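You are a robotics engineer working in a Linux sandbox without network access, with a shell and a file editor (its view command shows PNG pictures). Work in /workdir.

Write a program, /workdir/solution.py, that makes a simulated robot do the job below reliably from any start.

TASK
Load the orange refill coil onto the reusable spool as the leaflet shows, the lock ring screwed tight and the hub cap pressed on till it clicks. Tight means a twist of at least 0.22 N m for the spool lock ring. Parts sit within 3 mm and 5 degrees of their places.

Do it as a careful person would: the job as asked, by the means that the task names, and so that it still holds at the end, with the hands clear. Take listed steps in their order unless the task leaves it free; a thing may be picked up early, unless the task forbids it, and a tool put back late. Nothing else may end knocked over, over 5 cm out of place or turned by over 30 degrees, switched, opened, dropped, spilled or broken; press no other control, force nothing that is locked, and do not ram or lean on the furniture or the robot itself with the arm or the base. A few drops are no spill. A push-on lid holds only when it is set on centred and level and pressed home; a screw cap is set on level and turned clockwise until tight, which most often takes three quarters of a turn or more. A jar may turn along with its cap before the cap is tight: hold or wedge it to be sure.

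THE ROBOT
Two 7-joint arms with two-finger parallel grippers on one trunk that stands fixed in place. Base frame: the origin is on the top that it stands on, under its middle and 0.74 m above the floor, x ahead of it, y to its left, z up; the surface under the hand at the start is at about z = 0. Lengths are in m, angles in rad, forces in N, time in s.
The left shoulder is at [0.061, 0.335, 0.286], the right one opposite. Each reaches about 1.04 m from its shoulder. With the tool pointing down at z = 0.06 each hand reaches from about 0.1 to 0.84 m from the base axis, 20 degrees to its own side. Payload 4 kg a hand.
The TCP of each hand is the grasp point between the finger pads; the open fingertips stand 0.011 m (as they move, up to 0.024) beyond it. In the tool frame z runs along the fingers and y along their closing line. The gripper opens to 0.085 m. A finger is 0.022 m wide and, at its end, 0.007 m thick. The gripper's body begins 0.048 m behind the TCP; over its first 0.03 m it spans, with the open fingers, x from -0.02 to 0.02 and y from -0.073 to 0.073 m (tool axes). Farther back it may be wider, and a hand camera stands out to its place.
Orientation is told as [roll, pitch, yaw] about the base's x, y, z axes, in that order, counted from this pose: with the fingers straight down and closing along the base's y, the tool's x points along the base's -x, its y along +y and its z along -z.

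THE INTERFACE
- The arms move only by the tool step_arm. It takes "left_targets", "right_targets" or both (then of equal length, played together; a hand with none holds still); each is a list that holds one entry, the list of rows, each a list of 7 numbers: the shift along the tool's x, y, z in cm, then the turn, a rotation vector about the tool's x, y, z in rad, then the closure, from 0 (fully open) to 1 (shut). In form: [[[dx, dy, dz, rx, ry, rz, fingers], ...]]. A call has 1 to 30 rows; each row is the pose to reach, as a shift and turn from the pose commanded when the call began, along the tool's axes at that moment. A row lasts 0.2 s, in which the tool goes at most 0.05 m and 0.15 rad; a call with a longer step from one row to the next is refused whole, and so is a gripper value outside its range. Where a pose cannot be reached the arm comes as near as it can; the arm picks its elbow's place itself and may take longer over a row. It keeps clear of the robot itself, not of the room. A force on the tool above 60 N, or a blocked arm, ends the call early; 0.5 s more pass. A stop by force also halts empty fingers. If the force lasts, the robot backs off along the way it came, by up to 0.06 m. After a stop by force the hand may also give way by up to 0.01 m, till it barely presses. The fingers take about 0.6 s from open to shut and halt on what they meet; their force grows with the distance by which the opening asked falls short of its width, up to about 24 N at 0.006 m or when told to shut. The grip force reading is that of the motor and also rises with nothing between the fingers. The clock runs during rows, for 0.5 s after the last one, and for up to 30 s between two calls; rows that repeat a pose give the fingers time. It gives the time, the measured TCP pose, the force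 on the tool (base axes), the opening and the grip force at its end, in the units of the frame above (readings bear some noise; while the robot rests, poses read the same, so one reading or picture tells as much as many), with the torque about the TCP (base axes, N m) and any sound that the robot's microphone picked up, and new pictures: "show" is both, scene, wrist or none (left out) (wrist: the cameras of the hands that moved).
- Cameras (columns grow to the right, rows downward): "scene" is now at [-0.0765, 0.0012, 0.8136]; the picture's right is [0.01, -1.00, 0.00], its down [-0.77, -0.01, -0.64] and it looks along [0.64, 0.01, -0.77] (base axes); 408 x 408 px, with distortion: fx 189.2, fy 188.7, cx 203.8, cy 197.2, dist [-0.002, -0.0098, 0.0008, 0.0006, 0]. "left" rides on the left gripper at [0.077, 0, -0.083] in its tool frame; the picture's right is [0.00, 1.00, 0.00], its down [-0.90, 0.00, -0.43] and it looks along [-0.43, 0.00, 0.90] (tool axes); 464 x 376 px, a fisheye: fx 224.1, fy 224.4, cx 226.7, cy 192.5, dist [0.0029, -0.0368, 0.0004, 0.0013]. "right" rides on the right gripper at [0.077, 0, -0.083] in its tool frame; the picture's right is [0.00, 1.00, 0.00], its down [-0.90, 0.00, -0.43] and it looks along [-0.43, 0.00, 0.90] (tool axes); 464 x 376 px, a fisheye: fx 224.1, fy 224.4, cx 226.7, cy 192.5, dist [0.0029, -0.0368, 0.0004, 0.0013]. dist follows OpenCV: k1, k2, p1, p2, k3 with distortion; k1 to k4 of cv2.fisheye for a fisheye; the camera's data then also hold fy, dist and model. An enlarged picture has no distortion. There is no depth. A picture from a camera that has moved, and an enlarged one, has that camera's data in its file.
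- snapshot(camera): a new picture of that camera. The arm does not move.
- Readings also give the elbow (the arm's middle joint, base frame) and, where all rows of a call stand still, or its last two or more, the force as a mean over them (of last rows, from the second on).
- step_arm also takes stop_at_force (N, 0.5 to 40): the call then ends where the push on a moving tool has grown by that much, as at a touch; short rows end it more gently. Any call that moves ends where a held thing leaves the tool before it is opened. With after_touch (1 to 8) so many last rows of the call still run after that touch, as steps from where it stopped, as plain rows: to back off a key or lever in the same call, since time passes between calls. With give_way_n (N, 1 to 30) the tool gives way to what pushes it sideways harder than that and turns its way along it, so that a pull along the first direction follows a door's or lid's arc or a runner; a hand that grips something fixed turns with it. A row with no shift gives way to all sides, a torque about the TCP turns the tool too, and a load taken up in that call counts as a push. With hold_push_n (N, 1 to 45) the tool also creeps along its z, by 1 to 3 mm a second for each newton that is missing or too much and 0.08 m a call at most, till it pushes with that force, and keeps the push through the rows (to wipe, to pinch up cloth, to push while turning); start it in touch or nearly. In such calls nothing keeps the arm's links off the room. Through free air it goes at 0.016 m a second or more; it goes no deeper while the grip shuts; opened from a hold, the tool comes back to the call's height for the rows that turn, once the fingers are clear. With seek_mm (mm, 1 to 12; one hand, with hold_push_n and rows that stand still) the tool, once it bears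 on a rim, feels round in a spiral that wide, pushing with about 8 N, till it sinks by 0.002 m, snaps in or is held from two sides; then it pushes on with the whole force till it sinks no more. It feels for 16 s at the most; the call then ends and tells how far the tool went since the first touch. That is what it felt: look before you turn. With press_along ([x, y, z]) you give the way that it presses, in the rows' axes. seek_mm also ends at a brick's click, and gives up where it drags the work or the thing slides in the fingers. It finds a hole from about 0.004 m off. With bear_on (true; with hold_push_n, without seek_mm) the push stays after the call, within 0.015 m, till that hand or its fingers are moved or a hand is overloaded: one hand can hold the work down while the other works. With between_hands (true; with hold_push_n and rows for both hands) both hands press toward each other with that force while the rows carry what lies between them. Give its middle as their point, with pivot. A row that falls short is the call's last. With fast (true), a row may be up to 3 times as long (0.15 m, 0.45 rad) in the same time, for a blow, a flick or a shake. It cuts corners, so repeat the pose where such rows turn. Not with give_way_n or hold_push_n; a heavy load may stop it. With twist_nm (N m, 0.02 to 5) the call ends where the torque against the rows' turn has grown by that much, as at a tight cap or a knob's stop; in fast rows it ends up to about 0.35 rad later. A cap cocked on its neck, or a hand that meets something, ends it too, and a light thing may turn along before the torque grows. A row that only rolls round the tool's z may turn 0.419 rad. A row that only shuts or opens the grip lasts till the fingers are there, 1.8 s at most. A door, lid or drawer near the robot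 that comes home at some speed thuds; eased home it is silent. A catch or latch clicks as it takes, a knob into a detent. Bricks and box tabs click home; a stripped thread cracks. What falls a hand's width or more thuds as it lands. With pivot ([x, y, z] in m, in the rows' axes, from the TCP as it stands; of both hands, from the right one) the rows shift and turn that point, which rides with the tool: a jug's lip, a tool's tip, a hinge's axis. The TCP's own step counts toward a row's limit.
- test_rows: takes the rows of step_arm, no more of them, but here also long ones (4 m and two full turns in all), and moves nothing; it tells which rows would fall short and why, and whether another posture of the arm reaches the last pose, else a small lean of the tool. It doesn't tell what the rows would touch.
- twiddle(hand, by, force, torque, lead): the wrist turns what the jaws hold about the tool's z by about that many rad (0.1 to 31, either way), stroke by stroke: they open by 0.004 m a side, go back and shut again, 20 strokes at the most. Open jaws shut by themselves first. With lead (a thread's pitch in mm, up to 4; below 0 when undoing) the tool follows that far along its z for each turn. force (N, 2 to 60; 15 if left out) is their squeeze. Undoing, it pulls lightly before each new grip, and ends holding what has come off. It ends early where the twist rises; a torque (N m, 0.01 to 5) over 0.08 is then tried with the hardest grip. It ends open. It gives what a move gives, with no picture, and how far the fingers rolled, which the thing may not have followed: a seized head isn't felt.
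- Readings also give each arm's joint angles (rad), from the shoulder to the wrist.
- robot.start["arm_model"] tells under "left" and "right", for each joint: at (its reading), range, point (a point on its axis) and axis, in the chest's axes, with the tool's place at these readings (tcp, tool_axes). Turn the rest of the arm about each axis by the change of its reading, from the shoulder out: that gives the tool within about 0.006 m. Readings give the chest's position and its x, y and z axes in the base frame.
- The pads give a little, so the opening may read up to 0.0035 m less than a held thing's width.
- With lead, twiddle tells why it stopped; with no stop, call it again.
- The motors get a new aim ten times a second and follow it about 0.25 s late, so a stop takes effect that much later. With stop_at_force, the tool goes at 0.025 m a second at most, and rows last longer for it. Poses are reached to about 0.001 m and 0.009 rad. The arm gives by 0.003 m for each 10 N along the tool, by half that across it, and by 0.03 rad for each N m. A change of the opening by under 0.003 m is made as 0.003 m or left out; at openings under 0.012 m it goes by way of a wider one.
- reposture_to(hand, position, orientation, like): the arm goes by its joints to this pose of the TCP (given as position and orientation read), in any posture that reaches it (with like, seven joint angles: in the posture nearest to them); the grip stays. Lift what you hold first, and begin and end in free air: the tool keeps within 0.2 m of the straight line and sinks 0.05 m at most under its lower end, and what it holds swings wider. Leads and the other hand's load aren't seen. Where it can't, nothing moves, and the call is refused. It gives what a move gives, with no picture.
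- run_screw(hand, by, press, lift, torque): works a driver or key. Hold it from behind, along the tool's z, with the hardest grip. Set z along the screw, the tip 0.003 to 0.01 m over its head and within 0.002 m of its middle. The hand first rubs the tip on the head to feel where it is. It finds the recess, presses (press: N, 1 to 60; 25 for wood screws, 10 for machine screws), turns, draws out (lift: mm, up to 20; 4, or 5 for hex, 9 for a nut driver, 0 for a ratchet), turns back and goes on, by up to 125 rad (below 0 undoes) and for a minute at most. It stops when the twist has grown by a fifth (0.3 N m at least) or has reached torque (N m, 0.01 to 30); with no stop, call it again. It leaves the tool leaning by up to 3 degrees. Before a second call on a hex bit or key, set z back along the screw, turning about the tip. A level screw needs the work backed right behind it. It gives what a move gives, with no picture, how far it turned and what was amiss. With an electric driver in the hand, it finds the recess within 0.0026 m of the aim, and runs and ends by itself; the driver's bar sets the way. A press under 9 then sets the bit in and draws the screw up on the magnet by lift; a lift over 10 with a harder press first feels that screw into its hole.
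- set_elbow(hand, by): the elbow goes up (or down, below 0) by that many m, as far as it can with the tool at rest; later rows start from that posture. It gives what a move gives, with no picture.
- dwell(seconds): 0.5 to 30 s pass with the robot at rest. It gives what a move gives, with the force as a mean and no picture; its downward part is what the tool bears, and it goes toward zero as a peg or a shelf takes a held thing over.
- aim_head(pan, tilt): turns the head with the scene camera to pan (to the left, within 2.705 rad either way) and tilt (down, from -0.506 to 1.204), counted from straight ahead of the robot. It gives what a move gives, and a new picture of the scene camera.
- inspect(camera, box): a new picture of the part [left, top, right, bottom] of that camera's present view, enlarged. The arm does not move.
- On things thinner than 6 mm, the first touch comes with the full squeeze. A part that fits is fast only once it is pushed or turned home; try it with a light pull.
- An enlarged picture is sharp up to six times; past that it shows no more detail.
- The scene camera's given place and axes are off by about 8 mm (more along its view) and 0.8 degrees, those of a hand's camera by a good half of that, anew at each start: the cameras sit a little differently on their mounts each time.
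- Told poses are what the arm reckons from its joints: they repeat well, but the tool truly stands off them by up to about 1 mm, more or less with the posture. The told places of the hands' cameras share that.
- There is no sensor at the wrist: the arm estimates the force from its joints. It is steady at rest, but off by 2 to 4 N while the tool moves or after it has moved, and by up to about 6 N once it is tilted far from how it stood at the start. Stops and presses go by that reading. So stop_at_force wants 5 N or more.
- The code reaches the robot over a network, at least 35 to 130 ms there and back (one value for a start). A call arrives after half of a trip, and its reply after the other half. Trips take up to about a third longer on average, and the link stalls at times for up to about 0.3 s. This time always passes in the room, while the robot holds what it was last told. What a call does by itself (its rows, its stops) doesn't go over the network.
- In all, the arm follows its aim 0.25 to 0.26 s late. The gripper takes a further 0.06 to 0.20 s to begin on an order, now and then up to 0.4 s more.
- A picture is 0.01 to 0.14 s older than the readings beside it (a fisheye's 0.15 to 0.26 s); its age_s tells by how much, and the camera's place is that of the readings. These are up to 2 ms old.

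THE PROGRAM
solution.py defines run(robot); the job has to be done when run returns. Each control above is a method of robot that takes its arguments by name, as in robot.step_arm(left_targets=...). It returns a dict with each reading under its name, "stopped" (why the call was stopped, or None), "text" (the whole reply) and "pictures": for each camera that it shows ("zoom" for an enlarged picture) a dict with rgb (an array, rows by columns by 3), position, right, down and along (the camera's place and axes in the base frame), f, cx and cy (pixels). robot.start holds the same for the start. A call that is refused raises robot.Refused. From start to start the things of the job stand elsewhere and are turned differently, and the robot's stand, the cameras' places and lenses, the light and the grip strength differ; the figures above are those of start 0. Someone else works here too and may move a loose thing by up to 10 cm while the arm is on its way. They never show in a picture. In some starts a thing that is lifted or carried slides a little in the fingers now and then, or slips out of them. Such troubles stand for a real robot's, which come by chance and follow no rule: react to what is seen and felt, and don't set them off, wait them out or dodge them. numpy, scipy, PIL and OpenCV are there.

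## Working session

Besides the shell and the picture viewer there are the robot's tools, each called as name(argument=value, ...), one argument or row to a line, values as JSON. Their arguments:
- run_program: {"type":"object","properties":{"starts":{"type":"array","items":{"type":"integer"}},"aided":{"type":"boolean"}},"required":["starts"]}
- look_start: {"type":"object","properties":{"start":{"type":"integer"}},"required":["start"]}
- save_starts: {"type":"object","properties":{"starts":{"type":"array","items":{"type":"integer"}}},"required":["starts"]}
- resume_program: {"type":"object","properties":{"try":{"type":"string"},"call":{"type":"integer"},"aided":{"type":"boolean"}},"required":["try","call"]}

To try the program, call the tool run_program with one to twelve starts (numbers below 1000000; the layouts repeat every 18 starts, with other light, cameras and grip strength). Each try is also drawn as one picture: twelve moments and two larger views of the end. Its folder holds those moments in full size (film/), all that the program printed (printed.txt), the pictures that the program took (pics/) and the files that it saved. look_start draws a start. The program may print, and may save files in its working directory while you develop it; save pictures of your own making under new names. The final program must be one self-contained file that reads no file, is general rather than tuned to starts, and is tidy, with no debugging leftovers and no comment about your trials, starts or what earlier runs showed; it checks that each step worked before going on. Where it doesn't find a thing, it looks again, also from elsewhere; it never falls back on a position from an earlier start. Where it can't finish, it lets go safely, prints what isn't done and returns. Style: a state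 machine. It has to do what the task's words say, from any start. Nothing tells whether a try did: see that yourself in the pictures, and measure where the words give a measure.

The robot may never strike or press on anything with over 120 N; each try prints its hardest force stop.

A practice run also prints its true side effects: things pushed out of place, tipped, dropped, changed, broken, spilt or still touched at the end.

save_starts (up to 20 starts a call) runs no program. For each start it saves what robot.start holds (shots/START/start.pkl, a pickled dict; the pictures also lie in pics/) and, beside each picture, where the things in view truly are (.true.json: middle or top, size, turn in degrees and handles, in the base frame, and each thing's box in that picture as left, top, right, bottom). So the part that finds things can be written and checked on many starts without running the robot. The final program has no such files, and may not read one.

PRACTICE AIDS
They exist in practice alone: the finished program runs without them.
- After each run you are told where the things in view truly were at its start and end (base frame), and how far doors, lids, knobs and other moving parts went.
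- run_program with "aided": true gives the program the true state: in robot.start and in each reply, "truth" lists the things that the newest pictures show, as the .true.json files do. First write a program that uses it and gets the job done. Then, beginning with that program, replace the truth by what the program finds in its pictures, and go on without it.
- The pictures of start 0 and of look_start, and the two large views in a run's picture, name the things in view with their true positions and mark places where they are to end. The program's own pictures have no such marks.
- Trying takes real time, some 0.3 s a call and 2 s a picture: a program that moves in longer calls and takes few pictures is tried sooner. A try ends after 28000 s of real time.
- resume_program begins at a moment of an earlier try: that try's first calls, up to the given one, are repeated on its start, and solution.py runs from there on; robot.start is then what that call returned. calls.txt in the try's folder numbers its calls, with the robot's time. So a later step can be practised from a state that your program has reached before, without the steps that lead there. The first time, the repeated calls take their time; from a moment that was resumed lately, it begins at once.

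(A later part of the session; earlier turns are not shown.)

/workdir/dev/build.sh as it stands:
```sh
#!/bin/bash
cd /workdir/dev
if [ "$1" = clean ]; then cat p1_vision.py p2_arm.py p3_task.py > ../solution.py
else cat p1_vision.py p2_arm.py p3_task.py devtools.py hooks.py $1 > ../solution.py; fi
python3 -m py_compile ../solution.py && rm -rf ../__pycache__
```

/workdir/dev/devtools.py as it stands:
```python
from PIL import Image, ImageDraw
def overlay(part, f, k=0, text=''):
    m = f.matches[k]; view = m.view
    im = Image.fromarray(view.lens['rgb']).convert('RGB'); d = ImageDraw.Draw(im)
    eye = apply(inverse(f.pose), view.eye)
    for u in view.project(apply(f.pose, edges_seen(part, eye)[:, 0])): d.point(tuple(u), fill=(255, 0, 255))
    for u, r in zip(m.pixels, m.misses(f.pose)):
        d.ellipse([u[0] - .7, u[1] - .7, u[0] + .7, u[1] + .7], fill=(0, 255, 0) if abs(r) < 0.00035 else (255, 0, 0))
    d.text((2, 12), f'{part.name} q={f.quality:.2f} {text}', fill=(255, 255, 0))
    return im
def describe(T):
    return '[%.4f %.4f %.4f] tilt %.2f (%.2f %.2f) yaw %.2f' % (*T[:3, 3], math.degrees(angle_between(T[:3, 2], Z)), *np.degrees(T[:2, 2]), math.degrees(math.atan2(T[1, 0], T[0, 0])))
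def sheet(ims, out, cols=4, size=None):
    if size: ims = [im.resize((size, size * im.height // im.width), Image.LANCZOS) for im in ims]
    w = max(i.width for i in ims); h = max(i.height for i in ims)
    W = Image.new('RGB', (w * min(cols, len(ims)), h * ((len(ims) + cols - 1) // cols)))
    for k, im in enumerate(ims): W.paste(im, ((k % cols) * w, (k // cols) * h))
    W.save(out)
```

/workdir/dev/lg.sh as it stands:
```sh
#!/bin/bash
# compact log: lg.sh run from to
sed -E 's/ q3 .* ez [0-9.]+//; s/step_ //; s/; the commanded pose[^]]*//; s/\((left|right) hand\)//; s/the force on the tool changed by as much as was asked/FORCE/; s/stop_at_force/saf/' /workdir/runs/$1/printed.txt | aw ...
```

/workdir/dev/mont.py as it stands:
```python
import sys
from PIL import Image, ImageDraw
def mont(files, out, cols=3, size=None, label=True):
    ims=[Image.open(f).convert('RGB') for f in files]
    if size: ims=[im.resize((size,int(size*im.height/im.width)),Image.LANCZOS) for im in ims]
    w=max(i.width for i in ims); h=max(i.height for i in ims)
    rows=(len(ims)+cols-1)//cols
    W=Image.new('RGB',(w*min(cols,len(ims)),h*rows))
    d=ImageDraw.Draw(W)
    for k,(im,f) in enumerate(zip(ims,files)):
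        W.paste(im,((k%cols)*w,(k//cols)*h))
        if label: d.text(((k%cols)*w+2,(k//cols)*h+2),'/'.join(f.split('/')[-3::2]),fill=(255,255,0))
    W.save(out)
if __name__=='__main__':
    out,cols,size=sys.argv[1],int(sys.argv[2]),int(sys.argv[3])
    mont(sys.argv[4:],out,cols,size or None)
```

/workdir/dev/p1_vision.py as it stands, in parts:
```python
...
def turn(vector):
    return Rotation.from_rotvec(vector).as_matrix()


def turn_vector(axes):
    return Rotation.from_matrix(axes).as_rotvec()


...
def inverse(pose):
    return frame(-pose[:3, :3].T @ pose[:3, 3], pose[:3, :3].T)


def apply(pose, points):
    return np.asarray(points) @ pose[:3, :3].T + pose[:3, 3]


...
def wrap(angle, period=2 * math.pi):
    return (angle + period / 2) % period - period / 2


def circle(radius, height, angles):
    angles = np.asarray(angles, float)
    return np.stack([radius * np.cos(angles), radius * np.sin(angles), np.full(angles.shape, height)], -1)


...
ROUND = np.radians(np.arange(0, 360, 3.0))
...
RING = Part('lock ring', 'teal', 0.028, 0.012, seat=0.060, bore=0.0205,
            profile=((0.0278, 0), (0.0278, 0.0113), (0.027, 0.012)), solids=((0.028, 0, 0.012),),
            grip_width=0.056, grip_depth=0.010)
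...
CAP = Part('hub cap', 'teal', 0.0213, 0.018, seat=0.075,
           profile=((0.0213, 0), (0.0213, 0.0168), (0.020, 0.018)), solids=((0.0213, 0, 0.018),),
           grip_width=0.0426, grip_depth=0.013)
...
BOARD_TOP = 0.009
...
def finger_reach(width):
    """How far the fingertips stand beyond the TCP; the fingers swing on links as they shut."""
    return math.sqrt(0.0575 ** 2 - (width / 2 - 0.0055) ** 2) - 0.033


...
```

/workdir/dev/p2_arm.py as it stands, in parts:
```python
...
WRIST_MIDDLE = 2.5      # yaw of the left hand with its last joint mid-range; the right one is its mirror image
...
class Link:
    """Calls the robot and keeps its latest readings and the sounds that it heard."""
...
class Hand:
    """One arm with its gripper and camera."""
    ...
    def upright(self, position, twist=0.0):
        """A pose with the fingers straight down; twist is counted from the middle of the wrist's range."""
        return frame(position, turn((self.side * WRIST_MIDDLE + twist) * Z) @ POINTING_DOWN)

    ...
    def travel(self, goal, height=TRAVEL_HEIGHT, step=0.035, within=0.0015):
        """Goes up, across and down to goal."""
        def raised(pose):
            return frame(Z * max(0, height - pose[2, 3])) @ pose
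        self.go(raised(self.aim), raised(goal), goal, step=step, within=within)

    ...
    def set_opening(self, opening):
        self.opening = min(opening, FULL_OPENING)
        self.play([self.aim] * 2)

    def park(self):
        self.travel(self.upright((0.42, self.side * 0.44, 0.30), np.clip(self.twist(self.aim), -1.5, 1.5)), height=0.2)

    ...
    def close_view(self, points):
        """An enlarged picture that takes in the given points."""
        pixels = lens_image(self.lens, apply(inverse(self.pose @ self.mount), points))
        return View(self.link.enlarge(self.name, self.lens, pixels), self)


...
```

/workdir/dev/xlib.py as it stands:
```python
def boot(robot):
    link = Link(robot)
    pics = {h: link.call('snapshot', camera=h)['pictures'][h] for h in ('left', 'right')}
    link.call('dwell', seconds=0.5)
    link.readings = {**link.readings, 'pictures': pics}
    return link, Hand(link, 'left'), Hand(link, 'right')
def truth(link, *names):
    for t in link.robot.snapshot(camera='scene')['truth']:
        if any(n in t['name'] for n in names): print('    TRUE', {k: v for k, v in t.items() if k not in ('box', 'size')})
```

```bash
cd /workdir; dev/lg.sh 010_start6 0 26 | grep -v -E "^(left|right|chest|head|time)" ; grep -v -E "^(left_|right_|chest|head|time|  )" runs/010_start6/printed.txt | head
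```

```text
  3 dwell l t=147.2 [0.5105, 0.0284, 0.1006] [0.0, 0.005, -1.374] F [-0.5, -0.7, 0.0] T [0.05, -0.03, 0.05] w 0.0557 {'seconds': 0.5} 
  3 dwell r t=147.2 [0.4197, -0.4398, 0.2995] [0.0, 0.002, -2.465] F [-0.6, -0.2, -1.9] T [0.08, -0.18, -0.05] w 0.0851 {'seconds': 0.5} 
    TRUE {'name': 'spool lock ring', 'centre': [0.51, 0.029, 0.083], 'yaw': 141.0, 'tilt': 0, 'foot_top_z': [0.077, 0.089]}
    TRUE {'name': 'reusable spool body', 'centre': [0.51, 0.029, 0.048], 'yaw': 90.0, 'tilt': 0, 'foot_top_z': [0.009, 0.087]}
  4 twidd l t=213.0 [0.5104, 0.0292, 0.0952] [0.004, 0.009, -0.51] F [-0.2, 1.0, -0.1] T [-0.11, 0.12, -0.14] w 0.0696 {'by': 25, 'lead': 2.5, 'torque': 0.35, 'force': 15} ['fingers rolled: 17.977', 'strokes: 6']
fingers rolled: 17.977
strokes: 6
{'stopped': None, 'time_s': 213.0, 'chest position': [0.0002, -0.0001, 0.2857], 'chest axes': [[1.0, 0.0, 0.0], [0.0, 1.0, 0.0], [0.0, 0.0, 1.0]], 'head pan, tilt': [0.0, 0.852], 'fingers rolled': 17.977, 'strokes': 6, 'pictures':
    TRUE {'name': 'spool lock ring', 'centre': [0.51, 0.03, 0.076], 'yaw': -170.0, 'tilt': 0, 'foot_top_z': [0.07, 0.082]}
    TRUE {'name': 'reusable spool body', 'centre': [0.51, 0.03, 0.048], 'yaw': 89.0, 'tilt': 0, 'foot_top_z': [0.009, 0.087]}
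  5 twidd l t=236.2 [0.5099, 0.0295, 0.0955] [0.002, 0.0, 2.644] F [-1.3, -1.4, -0.6] T [0.28, -0.14, 0.03] w 0.0696 {'by': 25, 'lead': 2.5, 'torque': 0.35, 'force': 15} ['fingers rolled: 0.733', 'strokes: 2', 'stopped: the twist 
fingers rolled: 0.733
strokes: 2
stopped: the twist at the wrist rose to the torque asked for
{'stopped': 'the twist at the wrist rose to the torque asked for', 'time_s': 236.2, 'chest position': [0.0002, -0.0001, 0.2857], 'chest axes': [[1.0, 0.0, 0.0], [0.0, 1.0, 0.0], [0.0, 0.0, 1.0]], 'head pan, tilt': [0.0, 0.852], 'f
    TRUE {'name': 'spool lock ring', 'centre': [0.51, 0.029, 0.076], 'yaw': 131.0, 'tilt': 0, 'foot_top_z': [0.07, 0.082]}
    TRUE {'name': 'reusable spool body', 'centre': [0.51, 0.029, 0.048], 'yaw': 91.0, 'tilt': 0, 'foot_top_z': [0.009, 0.087]}
  6 l t=237.9 [0.51, 0.0293, 0.0957] [0.002, 0.002, 2.64] F [-0.7, -1.9, -0.4] T [0.45, -0.29, -0.06] w 0.0557  
  7 dwell l t=238.9 [0.51, 0.0293, 0.0957] [0.0, 0.002, 2.64] F [-0.2, -1.4, -0.9] T [0.29, -0.14, 0.03] w 0.0557 {'seconds': 0.5} 
  7 dwell r t=238.9 [0.4197, -0.4397, 0.2995] [0.0, 0.002, -2.463] F [-0.7, -0.1, -1.8] T [0.07, -0.2, -0.02] w 0.0851 {'seconds': 0.5} 
  8 l t=240.3 [0.5101, 0.029, 0.0957] [0.002, 0.002, 2.625] F [-1.0, -1.2, -1.1] T [0.12, -0.24, -0.08] w 0.0557  
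  9 l t=241.6 [0.5099, 0.0291, 0.0957] [0.0, 0.002, 2.616] F [-1.4, -0.7, -1.4] T [0.35, -0.11, 0.18] w 0.0557  
  10 l t=242.9 [0.51, 0.029, 0.0957] [0.0, 0.002, 2.602] F [-0.1, 0.0, -1.0] T [-0.3, 0.26, 0.34] w 0.0557  
  11 l t=244.3 [0.51, 0.029, 0.0956] [0.0, 0.002, 2.583] F [-0.6, -0.6, -0.3] T [0.25, -0.12, 0.53] w 0.056  
  12 l t=245.6 [0.5099, 0.029, 0.0956] [-0.002, 0.002, 2.564] F [-0.4, -0.1, -0.2] T [-0.07, 0.17, 0.34] w 0.056  
    TRUE {'name': 'spool lock ring', 'centre': [0.51, 0.029, 0.076], 'yaw': 129.0, 'tilt': 0, 'foot_top_z': [0.07, 0.082]}
    TRUE {'name': 'reusable spool body', 'centre': [0.51, 0.029, 0.048], 'yaw': 89.0, 'tilt': 0, 'foot_top_z': [0.009, 0.087]}
  13 l t=247.0 [0.5099, 0.029, 0.0956] [-0.001, 0.002, 2.541] F [-0.4, -0.2, 0.6] T [-0.02, 0.11, 0.18] w 0.056  
  14 l t=248.4 [0.5098, 0.0291, 0.0956] [-0.002, 0.002, 2.522] F [-1.6, 0.0, 0.0] T [0.08, -0.21, 0.58] w 0.056  
  15 l t=249.7 [0.5097, 0.0292, 0.0956] [-0.002, 0.002, 2.5] F [-1.5, 0.3, -0.5] T [-0.22, 0.06, 0.44] w 0.056  
  16 l t=251.1 [0.5097, 0.0292, 0.0956] [-0.002, 0.002, 2.476] F [-0.8, -1.1, -0.2] T [0.22, 0.02, 0.34] w 0.056  
  17 l t=252.4 [0.5097, 0.0292, 0.0956] [-0.002, 0.002, 2.456] F [0.1, -0.9, -0.4] T [0.07, 0.1, 0.01] w 0.056  
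    TRUE {'name': 'spool lock ring', 'centre': [0.51, 0.029, 0.076], 'yaw': 129.0, 'tilt': 0, 'foot_top_z': [0.07, 0.082]}
    TRUE {'name': 'reusable spool body', 'centre': [0.51, 0.029, 0.048], 'yaw': 89.0, 'tilt': 0, 'foot_top_z': [0.009, 0.087]}
  18 l t=253.8 [0.5097, 0.0292, 0.0956] [-0.003, 0.002, 2.433] F [-0.5, 0.0, -0.2] T [-0.35, 0.06, -0.02] w 0.0557  
  19 l t=255.1 [0.5096, 0.0293, 0.0956] [-0.004, 0.002, 2.414] F [-0.5, -0.1, -0.5] T [-0.12, 0.03, 0.33] w 0.0557  
  20 l t=256.5 [0.5095, 0.0293, 0.0956] [-0.004, 0.004, 2.394] F [-1.3, -0.9, -0.4] T [0.37, -0.37, 0.31] w 0.0557  
  21 l t=257.9 [0.5096, 0.0293, 0.0956] [-0.002, -0.002, 2.379] F [-1.3, -1.1, -0.3] T [0.09, -0.15, 0.22] w 0.0557  
  22 l t=259.2 [0.5097, 0.0293, 0.0956] [-0.002, -0.002, 2.358] F [-1.5, -1.2, -0.5] T [-0.02, -0.01, 0.36] w 0.0557  
    TRUE {'name': 'spool lock ring', 'centre': [0.51, 0.029, 0.076], 'yaw': 129.0, 'tilt': 0, 'foot_top_z': [0.07, 0.082]}
    TRUE {'name': 'reusable spool body', 'centre': [0.51, 0.029, 0.048], 'yaw': 89.0, 'tilt': 0, 'foot_top_z': [0.009, 0.087]}
  23 l t=260.6 [0.5096, 0.0293, 0.0956] [-0.003, -0.002, 2.342] F [-0.5, -1.0, -1.1] T [0.04, 0.01, 0.74] w 0.0557  
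  24 l t=262.0 [0.5096, 0.0294, 0.0955] [-0.003, 0.0, 2.321] F [0.8, -1.2, -1.3] T [0.09, 0.31, 0.76] w 0.0557  
  25 l t=263.3 [0.5095, 0.0295, 0.0955] [-0.003, 0.0, 2.301] F [0.2, -1.0, -0.7] T [0.27, -0.04, 0.66] w 0.056  
  26 l t=264.6 [0.5097, 0.0293, 0.0955] [-0.003, -0.002, 2.281] F [-2.7, -0.4, -0.3] T [0.02, 0.16, 0.69] w 0.056  
fingers rolled: 17.977
strokes: 6
{'stopped': None, 'time_s': 213.0, 'chest position': [0.0002, -0.0001, 0.2857], 'chest axes': [[1.0, 0.0, 0.0], [0.0, 1.0, 0.0], [0.0, 0.0, 1.0]], 'head pan, tilt': [0.0, 0.852], 'fingers rolled': 17.977, 'strokes': 6, 'pictures': {}}
fingers rolled: 0.733
strokes: 2
stopped: the twist at the wrist rose to the torque asked for
{'stopped': 'the twist at the wrist rose to the torque asked for', 'time_s': 236.2, 'chest position': [0.0002, -0.0001, 0.2857], 'chest axes': [[1.0, 0.0, 0.0], [0.0, 1.0, 0.0], [0.0, 0.0, 1.0]], 'head pan, tilt': [0.0, 0.852], 'fingers rolled': 0.733, 'strokes': 2, 'pictures': {}}
```

```bash
cd /workdir; dev/lg.sh 009_start1 26 84 | grep -v -E "overview|grip change" | cut -c1-150 | awk 'NR<12 || NR>16' | head -64
```

```text
  28 l t=52.4 [0.6168, 0.0424, 0.1604] [0.0, 0.002, -2.983] F [1.6, 0.9, -1.1] T [-0.24, 0.33, -0.03] w 0.0851  
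    TRUE filament refill coil [0.613, 0.039, 0.028] yaw -9.0 tilt 8 [-0.001, 0.058]
# found refill coil [0.6112 0.0393 0.0081] tilt 7.05 (7.03 -0.22) yaw 21.67 q 0.94 [0]
# grip 0.0126 0.0832 0.0317 0.8425 0.4655
  31 l t=55.4 [0.6139, 0.0806, 0.1034] [-0.026, -0.121, -2.942] F [-0.7, 0.3, -0.7] T [-0.12, 0.0, -0.1] w 0.043  
    TRUE filament refill coil [0.613, 0.039, 0.028] yaw -9.0 tilt 8 [-0.001, 0.058]
# again refill coil [0.6106 0.0401 0.0077] tilt 7.38 (7.35 -0.37) yaw 21.81 q 0.85 [1]
  33 l t=58.0 [0.6091, 0.0806, 0.0635] [-0.035, -0.126, -2.943] F [1.8, 0.1, 0.9] T [0.01, 0.36, 0.09] w 0.043 {'saf': 10} 
  34 l t=59.3 [0.6094, 0.081, 0.0636] [-0.035, -0.124, -2.932] F [2.4, 0.4, 0.3] T [-0.11, 0.2, 0.14] w 0.0262  
  35 l t=60.7 [0.6111, 0.0806, 0.0836] [-0.031, -0.124, -2.934] F [0.6, 0.1, -3.4] T [-0.02, 0.29, -0.14] w 0.0262  
    TRUE filament refill coil [0.614, 0.038, 0.049] yaw -10.0 tilt 8 [0.019, 0.078]
  40 l t=66.2 [0.4678, 0.0216, 0.1495] [-0.002, -0.009, 2.99] F [0.3, -0.3, -2.3] T [-0.05, 0.08, -0.03] w 0.0262  
  41 l t=67.2 [0.4678, 0.0217, 0.1508] [-0.002, -0.007, 2.99] F [1.0, 1.2, -3.0] T [-0.25, 0.18, -0.07] w 0.0262  
  42 l t=68.2 [0.4679, 0.023, 0.1498] [0.004, -0.007, 2.981] F [0.8, 0.5, -2.9] T [-0.18, 0.11, -0.05] w 0.0262  
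  43 l t=71.7 [0.4676, 0.0231, 0.1146] [0.004, -0.007, 2.981] F [1.9, 0.6, -1.7] T [-0.24, 0.32, 0.21] w 0.0262 {'saf': 12} 
  44 l t=72.9 [0.4679, 0.0232, 0.1099] [0.004, -0.007, 2.981] F [1.4, 0.8, -1.9] T [-0.23, 0.14, 0.16] w 0.0262 {'saf': 12} 
  45 l t=74.2 [0.4681, 0.0234, 0.1075] [0.0, -0.005, 2.981] F [1.3, -0.7, -3.9] T [0.08, 0.12, 0.05] w 0.0262 {'saf': 12} 
  46 l t=75.4 [0.4677, 0.0233, 0.1039] [0.0, -0.004, 2.983] F [2.5, -0.6, -3.0] T [0.0, 0.14, 0.12] w 0.0262 {'saf': 12} 
  47 l t=76.6 [0.4681, 0.0236, 0.1014] [0.003, -0.005, 2.981] F [1.8, 1.7, -0.3] T [-0.22, 0.11, 0.06] w 0.0262 {'saf': 12} 
  48 l t=77.9 [0.4685, 0.0237, 0.1012] [0.009, -0.005, 2.981] F [-0.5, 3.1, 3.1] T [-0.17, 0.02, 0.04] w 0.0262 {'saf': 12} 
  49 l t=79.1 [0.4686, 0.0241, 0.1003] [0.014, -0.007, 2.978] F [-1.4, 4.2, 8.7] T [-0.35, 0.18, -0.06] w 0.0262 {'saf': 12} 
    TRUE filament refill coil [0.46, -0.019, 0.067] yaw -31.0 tilt 1 [0.044, 0.089]
# held refill coil [0.4604 -0.0185 0.0457] tilt 0.82 (0.14 0.80) yaw -0.76 q 0.85 [4]
  51 l t=81.5 [0.4682, 0.0248, 0.0955] [0.0, -0.005, 2.981] F [1.4, 2.2, 2.1] T [-0.05, 0.25, 0.0] w 0.0297  
  52 l t=83.1 [0.4677, 0.0232, 0.1553] [0.0, -0.005, 2.979] F [0.8, 0.5, -1.9] T [-0.15, 0.36, -0.26] w 0.0301  
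  53 l t=84.3 [0.4595, -0.0214, 0.1746] [-0.011, 0.002, 2.983] F [0.5, 1.4, -1.2] T [-0.21, 0.24, -0.09] w 0.0851  
  54 l t=85.4 [0.4593, -0.0196, 0.1798] [-0.002, 0.003, 2.983] F [1.5, 0.2, -1.2] T [-0.14, 0.19, -0.09] w 0.0851  
    TRUE filament refill coil [0.459, -0.022, 0.034] yaw -33.0 tilt 0 [0.013, 0.055]
# spool spool body [0.4600 -0.0218 0.0090] tilt 0.00 (0.00 -0.00) yaw -0.09 q 1.00 [5]
# seated refill coil [0.4605 -0.0219 0.0137] tilt 0.83 (-0.83 0.03) yaw -3.25 q 0.79 [6]
#    off seat [0.0006 -0.0022 0.0007] tilt 0.83 (-0.83 0.03) yaw -3.16
  56 l t=89.6 [0.4195, 0.4399, 0.3009] [-0.002, 0.002, 2.981] F [1.1, 0.4, -0.6] T [-0.18, 0.04, -0.03] w 0.0851  
  57 r t=91.1 [0.4199, -0.4402, 0.3001] [0.0, 0.0, 2.981] F [-0.2, 2.2, -1.3] T [-0.37, 0.21, 0.09] w 0.0851  
  60 l t=94.5 [0.4974, 0.2174, 0.1603] [-0.002, 0.002, 2.981] F [2.0, 0.3, 0.3] T [-0.07, 0.45, 0.01] w 0.0851  
    TRUE spool top flange [0.493, 0.217, 0.024] yaw 9.0 tilt 0 [0.017, 0.031]
# found top flange [0.4931 0.2173 0.0171] tilt 0.07 (0.06 -0.02) yaw 98.70 q 0.80 [7]
# grip 0.4868 0.006 0.0136 -0.341 1.0764
  63 l t=98.0 [0.4924, 0.2174, 0.0824] [-0.003, -0.005, 2.163] F [0.6, -0.3, 0.2] T [-0.12, 0.08, 0.01] w 0.0724  
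    TRUE spool top flange [0.493, 0.217, 0.024] yaw 9.0 tilt 0 [0.017, 0.031]
# again top flange [0.4931 0.2172 0.0168] tilt 0.13 (-0.06 0.12) yaw 98.81 q 0.83 [8]
  65 l t=100.6 [0.4925, 0.2174, 0.0419] [-0.003, -0.005, 2.163] F [1.8, 1.6, 0.6] T [-0.33, 0.33, -0.08] w 0.0724 {'saf': 10} 
  66 l t=102.1 [0.4929, 0.2175, 0.0421] [0.0, 0.002, 2.163] F [0.5, 0.2, -1.7] T [-0.23, 0.19, -0.04] w 0.056  
  67 l t=103.5 [0.493, 0.2175, 0.0628] [0.0, 0.004, 2.163] F [0.9, 0.0, -1.6] T [-0.23, 0.32, -0.27] w 0.056  
    TRUE spool top flange [0.493, 0.217, 0.045] yaw 9.0 tilt 0 [0.037, 0.052]
# held top flange [0.4935 0.2169 0.0375] tilt 0.45 (-0.24 0.38) yaw 98.81 q 0.77 [9]
  69 l t=107.5 [0.4588, -0.0223, 0.1197] [-0.002, -0.003, -2.707] F [0.5, 0.5, -0.5] T [-0.28, 0.2, 0.07] w 0.056  
    TRUE spool top flange [0.459, -0.022, 0.102] yaw 90.0 tilt 0 [0.094, 0.109]
# held top flange [0.4593 -0.0219 0.0944] tilt 0.15 (0.02 -0.15) yaw 179.82 q 0.74 [10]
  71 l t=108.8 [0.4588, -0.0222, 0.12] [-0.002, -0.003, -2.707] F [0.3, 0.4, -1.0] T [-0.27, 0.17, 0.07] w 0.056  
  72 l t=109.8 [0.4598, -0.0222, 0.1196] [-0.002, -0.003, -2.707] F [1.1, 1.2, -0.5] T [-0.37, 0.28, 0.07] w 0.056  
  73 l t=110.8 [0.46, -0.0221, 0.1206] [-0.002, -0.003, -2.707] F [0.7, 0.6, -0.7] T [-0.28, 0.21, 0.02] w 0.056  
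  74 l t=111.9 [0.4591, -0.0221, 0.1204] [0.007, -0.007, -2.698] F [1.0, 0.3, -1.4] T [-0.17, 0.27, -0.02] w 0.056  
  75 l t=113.7 [0.4587, -0.0226, 0.1005] [0.005, -0.007, -2.698] F [1.1, -0.3, 0.6] T [0.03, 0.17, 0.07] w 0.056 {'saf': 10} 
  76 l t=115.1 [0.4591, -0.0228, 0.0882] [0.007, -0.007, -2.698] F [1.1, -0.3, -0.7] T [-0.01, 0.22, 0.0] w 0.056 {'saf': 10} 
  77 l t=116.4 [0.4591, -0.0229, 0.083] [0.007, -0.007, -2.698] F [1.4, -0.5, -1.0] T [0.15, 0.32, 0.1] w 0.056 {'saf': 10} 
  78 l t=117.4 [0.4596, -0.0226, 0.0812] [0.004, -0.007, -2.698] F [0.9, 0.0, 3.6] T [0.17, 0.33, 0.05] w 0.056 {'saf': 10} 
  79 l t=118.7 [0.4594, -0.0227, 0.0795] [0.004, -0.007, -2.698] F [1.2, 0.5, 0.6] T [-0.1, 0.31, 0.06] w 0.0679  
  80 l t=120.7 [0.4593, -0.0225, 0.1607] [0.007, -0.005, -2.7] F [0.9, 0.3, -1.7] T [-0.12, 0.28, -0.27] w 0.0679  
  81 l t=121.7 [0.4598, -0.0211, 0.1801] [0.007, -0.005, -2.7] F [0.2, 0.7, -2.4] T [-0.23, 0.12, -0.13] w 0.0851  
    TRUE spool top flange [0.46, -0.023, 0.063] yaw 90.0 tilt 0 [0.056, 0.07]
# spool spool body [0.4601 -0.0220 0.0090] tilt 0.00 (-0.00 -0.00) yaw -0.09 q 1.00 [11]
# seated top flange [0.4602 -0.0224 0.0556] tilt 0.13 (-0.13 -0.03) yaw -179.71 q 0.79 [12]
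#    off seat [-0.0001 0.0007 0.0006] tilt 0.13 (0.13 0.03) yaw 0.38
  83 l t=126.0 [0.4171, 0.4408, 0.2975] [0.007, -0.005, -2.698] F [0.7, -0.6, -0.8] T [0.0, -0.07, -0.01] w 0.0851  
```

```bash
cd /workdir; python3 - <<'E'
import json,pickle
for s in range(18):
    d=json.load(open(f'/workdir/shots/{s}/pics/000_scene.true.json'))
    ts=d if isinstance(d,list) else [v for v in d.values() if isinstance(v,list)][0]
    T={t['name']:t for t in ts}
    L=T['spool refill leaflet']
    print(s,L['centre'],L['size'],L['yaw'],'|',*[ (k.split()[-1],T[k]['centre'][:2],T[k]['tilt']) for k in sorted(T) if 'leaflet' not in k and 'board' not in k])
st=pickle.load(open('shots/0/start.pkl','rb'))
print(st.keys()); print(st['arm_model']['right'])
E
python3 dev/mont.py pics/m.png 3 520 runs/009_start6/film/0[48]*.png runs/007_start0/pics/074_left.png
```

```text
0 [0.198, 0.054, 0.133] [0.42, 0.193, 0.265] 87.0 | ('capsule', [0.551, -0.346], 0) ('coil', [0.537, -0.13], 0) ('body', [0.51, 0.03], 0) ('cap', [0.495, -0.314], 0) ('ring', [0.566, 0.312], 0) ('flange', [0.588, 0.199], 5)
1 [0.195, -0.02, 0.133] [0.42, 0.193, 0.265] 90.0 | ('capsule', [0.518, -0.39], 0) ('coil', [0.613, 0.039], 8) ('body', [0.46, -0.02], 0) ('cap', [0.44, -0.282], 0) ('ring', [0.597, 0.371], 12) ('flange', [0.493, 0.217], 0)
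2 [0.245, -0.07, 0.133] [0.42, 0.193, 0.265] 90.0 | ('capsule', [0.59, -0.456], 0) ('coil', [0.656, -0.282], 9) ('body', [0.51, -0.07], 0) ('cap', [0.459, -0.456], 0) ('ring', [0.618, 0.315], 0) ('flange', [0.577, 0.155], 0)
3 [0.208, -0.005, 0.133] [0.42, 0.193, 0.265] 90.0 | ('capsule', [0.423, -0.444], 0) ('coil', [0.58, -0.233], 0) ('body', [0.51, -0.07], 0) ('cap', [0.486, -0.421], 0) ('ring', [0.63, 0.056], 0) ('flange', [0.644, 0.183], 7)
4 [0.209, 0.022, 0.133] [0.42, 0.193, 0.265] 91.0 | ('capsule', [0.57, -0.335], 0) ('coil', [0.644, -0.227], 0) ('body', [0.51, -0.02], 0) ('cap', [0.501, -0.283], 0) ('ring', [0.612, 0.358], 0) ('flange', [0.66, 0.225], 7)
5 [0.245, 0.03, 0.133] [0.42, 0.193, 0.265] 90.0 | ('capsule', [0.56, -0.34], 0) ('coil', [0.639, -0.179], 0) ('body', [0.51, 0.03], 0) ('cap', [0.429, -0.372], 17) ('ring', [0.633, 0.269], 0) ('flange', [0.565, 0.386], 0)
6 [0.245, 0.03, 0.133] [0.42, 0.193, 0.265] 90.0 | ('capsule', [0.534, -0.268], 0) ('coil', [0.549, -0.162], 0) ('body', [0.51, 0.03], 0) ('cap', [0.477, -0.359], 0) ('ring', [0.487, 0.147], 0) ('flange', [0.644, 0.182], 0)
7 [0.203, -0.027, 0.133] [0.42, 0.193, 0.265] 88.0 | ('capsule', [0.52, -0.443], 0) ('coil', [0.641, -0.263], 0) ('body', [0.51, -0.07], 0) ('cap', [0.414, -0.457], 0) ('ring', [0.639, 0.322], 13) ('flange', [0.546, 0.304], 0)
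8 [0.245, -0.07, 0.133] [0.42, 0.193, 0.265] 90.0 | ('capsule', [0.567, -0.444], 0) ('coil', [0.59, -0.274], 0) ('body', [0.51, -0.07], 0) ('cap', [0.485, -0.414], 0) ('ring', [0.582, 0.291], 0) ('flange', [0.557, 0.14], 0)
9 [0.245, 0.03, 0.133] [0.42, 0.193, 0.265] 90.0 | ('capsule', [0.471, -0.378], 0) ('coil', [0.607, -0.176], 0) ('body', [0.51, 0.03], 0) ('cap', [0.564, -0.342], 0) ('ring', [0.599, 0.355], 0) ('flange', [0.574, 0.219], 5)
10 [0.2, -0.014, 0.133] [0.42, 0.193, 0.265] 87.0 | ('capsule', [0.507, -0.353], 0) ('coil', [0.59, -0.135], 0) ('body', [0.51, 0.03], 0) ('cap', [0.492, -0.289], 0) ('ring', [0.638, 0.164], 0) ('flange', [0.554, 0.404], 0)
11 [0.197, -0.006, 0.133] [0.42, 0.193, 0.265] 87.0 | ('capsule', [0.553, -0.351], 0) ('coil', [0.587, -0.202], 0) ('body', [0.51, 0.03], 0) ('cap', [0.471, -0.351], 0) ('ring', [0.634, 0.243], 0) ('flange', [0.575, 0.343], 4)
12 [0.195, -0.02, 0.133] [0.42, 0.193, 0.265] 90.0 | ('capsule', [0.523, -0.374], 0) ('coil', [0.535, -0.197], 0) ('body', [0.46, -0.02], 0) ('cap', [0.429, -0.35], 0) ('ring', [0.519, 0.316], 0) ('flange', [0.576, 0.24], 6)
13 [0.208, 0.018, 0.133] [0.42, 0.193, 0.265] 91.0 | ('capsule', [0.57, -0.354], 90) ('coil', [0.577, -0.143], 0) ('body', [0.51, 0.08], 0) ('cap', [0.469, -0.307], 0) ('ring', [0.653, 0.439], 18) ('flange', [0.593, 0.243], 5)
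14 [0.201, -0.009, 0.133] [0.42, 0.193, 0.265] 92.0 | ('capsule', [0.54, -0.413], 90) ('coil', [0.533, -0.175], 0) ('body', [0.51, 0.03], 0) ('cap', [0.463, -0.368], 20) ('ring', [0.64, 0.419], 14) ('flange', [0.629, 0.277], 6)
15 [0.2, -0.06, 0.133] [0.42, 0.193, 0.265] 88.0 | ('capsule', [0.584, -0.357], 0) ('coil', [0.632, -0.247], 0) ('body', [0.51, -0.02], 0) ('cap', [0.506, -0.313], 0) ('ring', [0.583, 0.354], 0) ('flange', [0.605, 0.155], 7)
16 [0.245, 0.03, 0.133] [0.42, 0.193, 0.265] 90.0 | ('capsule', [0.571, -0.258], 0) ('coil', [0.574, -0.142], 0) ('body', [0.51, 0.03], 0) ('cap', [0.511, -0.34], 0) ('ring', [0.553, 0.38], 0) ('flange', [0.644, 0.242], 6)
17 [0.245, 0.03, 0.133] [0.42, 0.193, 0.265] 90.0 | ('capsule', [0.487, -0.249], 0) ('coil', [0.539, -0.134], 0) ('body', [0.51, 0.03], 0) ('cap', [0.534, -0.374], 16) ('ring', [0.608, 0.394], 0) ('flange', [0.646, 0.209], 7)
dict_keys(['stopped', 'text', 'time_s', 'left_position', 'left_orientation', 'left_force', 'left_wrist_torque', 'left_grip_width', 'left_gripper_force', 'left_joint angles', 'left_elbow', 'right_position', 'right_orientation', 'right_force', 'right_wrist_torque', 'right_grip_width', 'right_gripper_force', 'right_joint angles', 'right_elbow', 'chest position', 'chest axes', 'head pan, tilt', 'pictures', 'arm_model'])
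{'at': [-0.66567, 0.57264, -1.0465, 1.59244, 0.51766, 1.27496, 2.67838], 'range': [[-3.05433, 3.05433], [-2.19911, 2.19911], [-3.05433, 3.05433], [0.03491, 2.53073], [-3.05433, 3.05433], [-2.04204, 2.04204], [-3.05433, 3.05433]], 'point': [[0.06, -0.33, -0.1283], [0.0567, -0.3342, 0.0], [0.1424, -0.4097, 0.1769], [0.2304, -0.4747, 0.3567], [0.4071, -0.3801, 0.2993], [0.4977, -0.3346, 0.2687], [0.4984, -0.335, 0.1012]], 'axis': [[0.0, 0.0, 1.0], [0.6177, 0.7865, 0.0], [-0.4262, 0.3347, -0.8405], [-0.263, 0.8431, 0.4691], [-0.8561, -0.4281, 0.2894], [-0.4487, 0.8937, -0.0052], [-0.0043, 0.0037, 1.0]], 'slides': [False, False, False, False, False, False, False], 'tcp': [0.499, -0.3356, -0.0408], 'tool_axes': [[-1.0, -0.002, -0.0043], [-0.002, 1.0, -0.0037], [0.0043, -0.0037, -1.0]]}
```

View /workdir/pics/m.png

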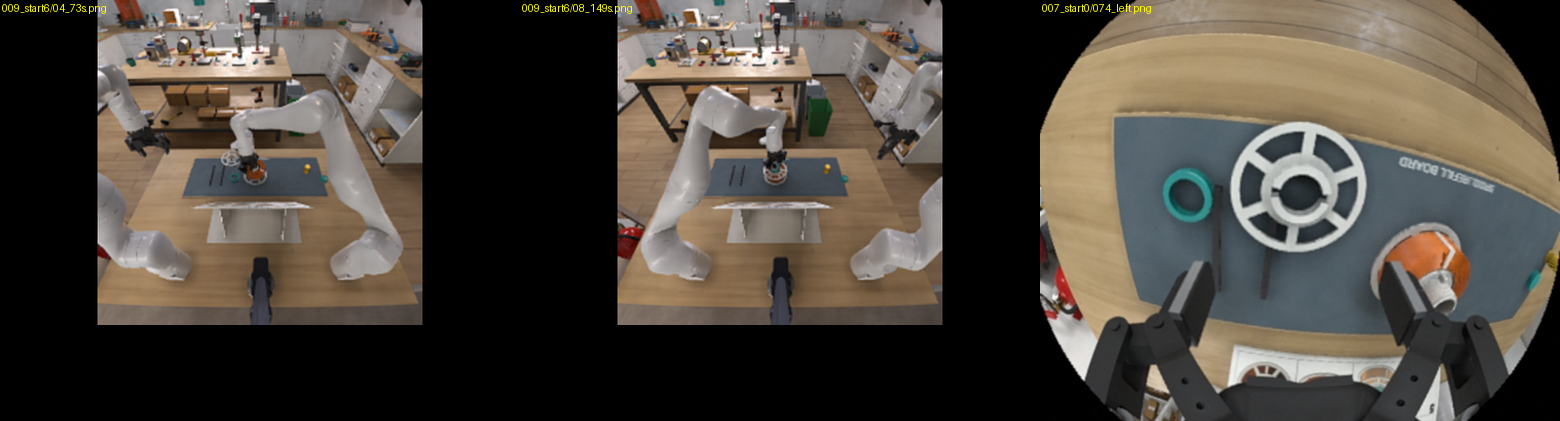

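```bash
cd /workdir; grep -l test_rows runs/*/solution.py; grep -h -i -E "short|reach" runs/00[2-5]*/printed.txt | cut -c1-420 | sort | uniq | head -12; grep -h -B2 -A6 test_rows runs/002*/solution.py runs/003*/solution.py | head -50
```

```text
dict_keys(['stopped', 'text', 'time_s', 'left_position', 'left_orientation', 'left_force', 'left_wrist_torque', 'left_grip_width', 'left_gripper_force', 'left_joint angles', 'left_elbow', 'left hand out of reach, approached as far as the arm can', 'right_position', 'right_orientation', 'right_force', 'right_wrist_torque', 'right_grip_width', 'right_gripper_force', 'right_joint angles', 'right_elbow', "left joints all
left hand out of reach, approached as far as the arm can: row 5 (row 5: joint 6, 7 at its end (1 is at the shoulder); short by 0.001 m and 0.105 rad)
left hand out of reach, approached as far as the arm can: row 6 (row 6: joint 6 at its end (1 is at the shoulder); short by 0.003 m and 0.035 rad)
left hand out of reach, approached as far as the arm can: row 6 (row 6: joint 6 at its end (1 is at the shoulder); short by 0.018 m and 0.07 rad)
reusable spool body out of reach
```

```bash
cd /workdir/dev; cat xlib.py > x3.py; cat >> x3.py <<'E'
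def rows_to(h, poses):
    return [[*map(float, 100 * s[:3, 3]), *map(float, turn_vector(s[:3, :3])), 0.0] for s in (inverse(h.aim) @ p for p in poses)]
def leaned(h, p, twist, lean, az):
    T = h.upright(p, twist); T[:3, :3] = turn(lean * np.cross(-Z, [math.cos(az), math.sin(az), 0])) @ T[:3, :3]; return T
def run(robot):
    link = Link(robot); r = Hand(link, 'right'); l = Hand(link, 'left')
    T = {t['name']: np.array(t['centre']) for t in robot.start['truth']}
    l.park(); r.park()
    first = True
    for p in ((0.51, -0.25, 0.05), (0.60, -0.40, 0.05), (0.55, -0.12, 0.05)):
      for lean in (0.5, 0.8, 1.2):
        line_ = ''
        for az in range(0, 360, 30):
            a = math.radians(az); tw = wrap(a + math.pi + WRIST_MIDDLE)
            g = leaned(r, p, np.clip(tw, -2.4, 2.4), lean, a)
            path = r.path(r.aim, g, 0.05)[::-1][::3][::-1]
            rep = robot.test_rows(right_targets=[rows_to(r, path)])
            if first or (lean == 1.2 and az == 180 and p[1] == -0.25): print({k: v for k, v in rep.items() if k != 'truth'}); first = False
            line_ += f' {az}:' + ('x' if 'short' in rep['text'] and 'joint' in rep['text'] else 'ok')
        print(p, lean, line_)
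    out = []
    for name, part, h, o in (('spool hub cap', CAP, r, l), ('spool lock ring', RING, l, r)):
        c = T[name]
        h.opening = part.grip_width + 0.016
        g = h.upright((*c[:2], BOARD_TOP + part.height - part.grip_depth + finger_reach(part.grip_width)), -h.side * (WRIST_MIDDLE - math.pi / 2))
        h.travel(g); h.set_opening(0)
        h.travel(leaned(h, (0.55, h.side * 0.06, 0.2), -h.side * (WRIST_MIDDLE - math.pi / 2), 1.5, -h.side * math.pi / 2), height=0.2)
        o.travel(leaned(o, (0.55, o.side * 0.07, 0.2), -o.side * (WRIST_MIDDLE - math.pi / 2), 1.3, -o.side * math.pi / 2), height=0.2)
        v = o.close_view(apply(h.pose, Z * 0.02 + circle(0.04, 0, ROUND)))
        out.append(dict(pic=v.lens, base=v.base, mount=o.mount, held=h.pose))
        o.park()
        h.travel(g, height=0.2); h.set_opening(0.085); h.park()
    pickle.dump(out, open('data.pkl', 'wb'))
E
./build.sh x3.py
```

```text
(no output)
```

run_program(
  starts=[6],
  aided=true,
)

```text
start 6: the program ran to its end; ended at 61 s after 128 calls; force stops 0; side effects: none; picture: runs/011_start6/film.png
truly, at the start (base frame, m): filament refill coil middle [0.549, -0.162, 0.03], turned 161.0 degrees; spool top flange middle [0.644, 0.182, 0.016], turned -88.0 degrees; desiccant capsule middle [0.534, -0.268, 0.035], turned 63.0 degrees; spool lock ring middle [0.487, 0.147, 0.015], turned -6.0 degrees; spool hub cap middle [0.477, -0.359, 0.018], turned 171.0 degrees; spool refill leaflet middle [0.245, 0.03, 0.133], turned 90.0 degrees; reusable spool body middle [0.51, 0.03, 0.048], turned 90.0 degrees; spool refill board middle [0.51, 0.03, 0.009], turned 90.0 degrees
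truly, at the end (base frame, m): filament refill coil middle [0.549, -0.162, 0.03], turned 161.0 degrees; spool top flange middle [0.644, 0.182, 0.016], turned -88.0 degrees; desiccant capsule middle [0.534, -0.268, 0.035], turned 63.0 degrees; spool lock ring middle [0.487, 0.148, 0.015], turned -5.0 degrees; spool hub cap middle [0.477, -0.359, 0.018], turned 171.0 degrees
 300:x 330:ok
(0.55, -0.12, 0.05) 0.8  0:ok 30:ok 60:ok 90:ok 120:ok 150:ok 180:x 210:x 240:x 270:x 300:x 330:ok
(0.55, -0.12, 0.05) 1.2  0:ok 30:ok 60:ok 90:ok 120:ok 150:x 180:x 210:x 240:x 270:x 300:x 330:ok
  3 step_ r t=13.2 [0.4766, -0.3588, 0.0361] [-0.004, -0.002, -1.571] F [-0.3, 0.9, -0.9] T [-0.3, -0.17, 0.09] w 0.0592 q3 -0.4 q7 1.2 ez 0.61  
  4 step_ r t=15.1 [0.4765, -0.3589, 0.0365] [-0.004, -0.002, -1.571] F [-0.1, 1.0, -0.9] T [-0.27, -0.13, 0.05] w 0.0429 q3 -0.4 q7 1.2 ez 0.61  
  5 step_ r t=19.2 [0.5497, -0.0605, 0.2002] [-0.064, 1.497, -1.632] F [1.5, 3.1, -0.2] T [-0.06, -0.12, -0.06] w 0.0429 q3 -1.2 q7 2.1 ez 0.34  
  6 step_ l t=23.1 [0.5495, 0.07, 0.1995] [0.005, 1.298, 1.576] F [-0.1, 0.2, -2.1] T [-0.29, -0.07, -0.16] w 0.0851 q3 -0.8 q7 2.3 ez 0.48  
  8 step_ l t=26.7 [0.42, 0.4399, 0.3003] [-0.002, 0.002, 1.568] F [-1.3, 0.0, -0.6] T [0.09, -0.14, -0.06] w 0.0851 q3 -0.4 q7 1.8 ez 0.70  
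  9 step_ r t=30.9 [0.4767, -0.3592, 0.0365] [0.002, 0.002, -1.573] F [-1.2, 0.7, -0.2] T [-0.05, -0.22, -0.05] w 0.0429 q3 -0.4 q7 1.2 ez 0.61  
  10 step_ r t=32.2 [0.4766, -0.3592, 0.0364] [0.0, 0.004, -1.573] F [-1.3, 1.1, -0.8] T [-0.08, -0.22, -0.05] w 0.0851 q3 -0.4 q7 1.2 ez 0.61  
  11 step_ r t=35.2 [0.4196, -0.4404, 0.3001] [0.002, 0.004, -1.573] F [0.3, 1.3, -0.8] T [0.03, -0.04, 0.1] w 0.0851 q3 -0.6 q7 1.7 ez 0.70  
  12 step_ l t=39.1 [0.4871, 0.1467, 0.0304] [0.0, 0.002, 1.568] F [-0.6, -0.5, -1.1] T [0.21, -0.02, -0.01] w 0.0723 q3 -0.4 q7 0.8 ez 0.59  
  13 step_ l t=40.8 [0.4871, 0.1467, 0.0308] [0.0, 0.004, 1.568] F [-0.5, -0.4, -1.3] T [0.18, -0.03, -0.06] w 0.0557 q3 -0.4 q7 0.8 ez 0.59  
  14 step_ l t=44.9 [0.5499, 0.06, 0.1996] [-0.017, 1.499, 1.559] F [0.1, -0.6, -2.0] T [-0.39, -0.05, -0.19] w 0.0557 q3 -1.2 q7 2.0 ez 0.32  
  15 step_ r t=48.4 [0.55, -0.0704, 0.2001] [-0.007, 1.299, -1.58] F [0.8, 0.4, -0.7] T [0.03, -0.07, -0.13] w 0.0851 q3 -1.0 q7 2.2 ez 0.45  
  17 step_ r t=52.0 [0.42, -0.4405, 0.3004] [0.0, 0.0, -1.569] F [-1.2, 0.8, -2.1] T [-0.18, -0.14, -0.11] w 0.0851 q3 -0.6 q7 1.7 ez 0.70  
  18 step_ l t=56.2 [0.4872, 0.1474, 0.0307] [0.0, 0.0, 1.572] F [-0.7, 0.3, 1.2] T [-0.08, -0.11, 0.02] w 0.0557 q3 -0.3 q7 0.8 ez 0.59  
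  19 step_ l t=57.5 [0.4871, 0.1475, 0.0307] [0.0, 0.0, 1.572] F [-0.8, 0.8, 0.8] T [-0.11, -0.15, 0.02] w 0.0851 q3 -0.3 q7 0.8 ez 0.59  
  20 step_ l t=61.4 [0.4199, 0.4401, 0.3003] [0.0, 0.0, 1.572] F [-0.4, -0.4, -0.6] T [0.09, 0.12, -0.21] w 0.0851 q3 -0.4 q7 1.8 ez 0.70
```

```bash
cd /workdir; head -16 runs/011_start6/printed.txt | cut -c1-900; python3 dev/mont.py pics/m.png 2 500 runs/011_start6/pics/*zoom.png
```

```text
  1 step_ l t=2.9 [0.4196, 0.4402, 0.3003] [0.0, -0.002, 1.002] F [1.2, -0.5, -0.1] T [0.04, 0.24, -0.07] w 0.0851 q3 -0.5 q7 2.3 ez 0.70  
  2 step_ r t=5.7 [0.4195, -0.4406, 0.3001] [-0.004, 0.0, -0.998] F [1.3, 1.2, -1.9] T [-0.02, 0.09, 0.01] w 0.0851 q3 -0.7 q7 2.3 ez 0.69  
{'stopped': None, 'text': 'every row is in reach', 'every row is in reach': '', 'pictures': {}}
(0.51, -0.25, 0.05) 0.5  0:ok 30:ok 60:ok 90:ok 120:ok 150:ok 180:ok 210:ok 240:x 270:x 300:x 330:ok
(0.51, -0.25, 0.05) 0.8  0:ok 30:ok 60:ok 90:ok 120:ok 150:ok 180:ok 210:ok 240:x 270:x 300:x 330:ok
{'stopped': None, 'text': 'right hand would fall short: row 4, 5 (row 4: joint 6 at its end (1 is at the shoulder); short by 0.008 m and 0.035 rad; no clear posture reaches the last pose from here; it does with the tool turned by [0.122, -0.401, -0.314] rad about the base axes)', 'right hand would fall short': 'row 4, 5 (row 4: joint 6 at its end (1 is at the shoulder); short by 0.008 m and 0.035 rad; no clear posture reaches the last pose from here; it does with the tool turned by [0.122, -0.401, -0.314] rad about the base axes)', 'pictures': {}}
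(0.51, -0.25, 0.05) 1.2  0:x 30:x 60:ok 90:ok 120:ok 150:x 180:x 210:x 240:x 270:x 300:ok 330:ok
(0.6, -0.4, 0.05) 0.5  0:ok 30:ok 60:ok 90:ok 120:ok 150:ok 180:ok 210:ok 240:x 270:x 300:x 330:ok
(0.6, -0.4, 0.05) 0.8  0:ok 30:ok 60:ok 90:ok 120:ok 150:x 180:x 210:x 240:x 270:x 300:ok 330:ok
(0.6, -0.4, 0.05) 1.2  0:ok 30:ok 60:ok 90:ok 120:x 150:x 180:x 210:x 240:x 270:x 300:ok 330:ok
(0.55, -0.12, 0.05) 0.5  0:ok 30:ok 60:ok 90:ok 120:ok 150:ok 180:ok 210:ok 240:x 270:x 300:x 330:ok
(0.55, -0.12, 0.05) 0.8  0:ok 30:ok 60:ok 90:ok 120:ok 150:ok 180:x 210:x 240:x 270:x 300:x 330:ok
(0.55, -0.12, 0.05) 1.2  0:ok 30:ok 60:ok 90:ok 120:ok 150:x 180:x 210:x 240:x 270:x 300:x 330:ok
  3 step_ r t=13.2 [0.4766, -0.3588, 0.0361] [-0.004, -0.002, -1.571] F [-0.3, 0.9, -0.9] T [-0.3, -0.17, 0.09] w 0.0592 q3 -0.4 q7 1.2 ez 0.61  
  4 step_ r t=15.1 [0.4765, -0.3589, 0.0365] [-0.004, -0.002, -1.571] F [-0.1, 1.0, -0.9] T [-0.27, -0.13, 0.05] w 0.0429 q3 -0.4 q7 1.2 ez 0.61  
  5 step_ r t=19.2 [0.5497, -0.0605, 0.2002] [-0.064, 1.497, -1.632] F [1.5, 3.1, -0.2] T [-0.06, -0.12, -0.06] w 0.0429 q3 -1.2 q7 2.1 ez 0.34  
```

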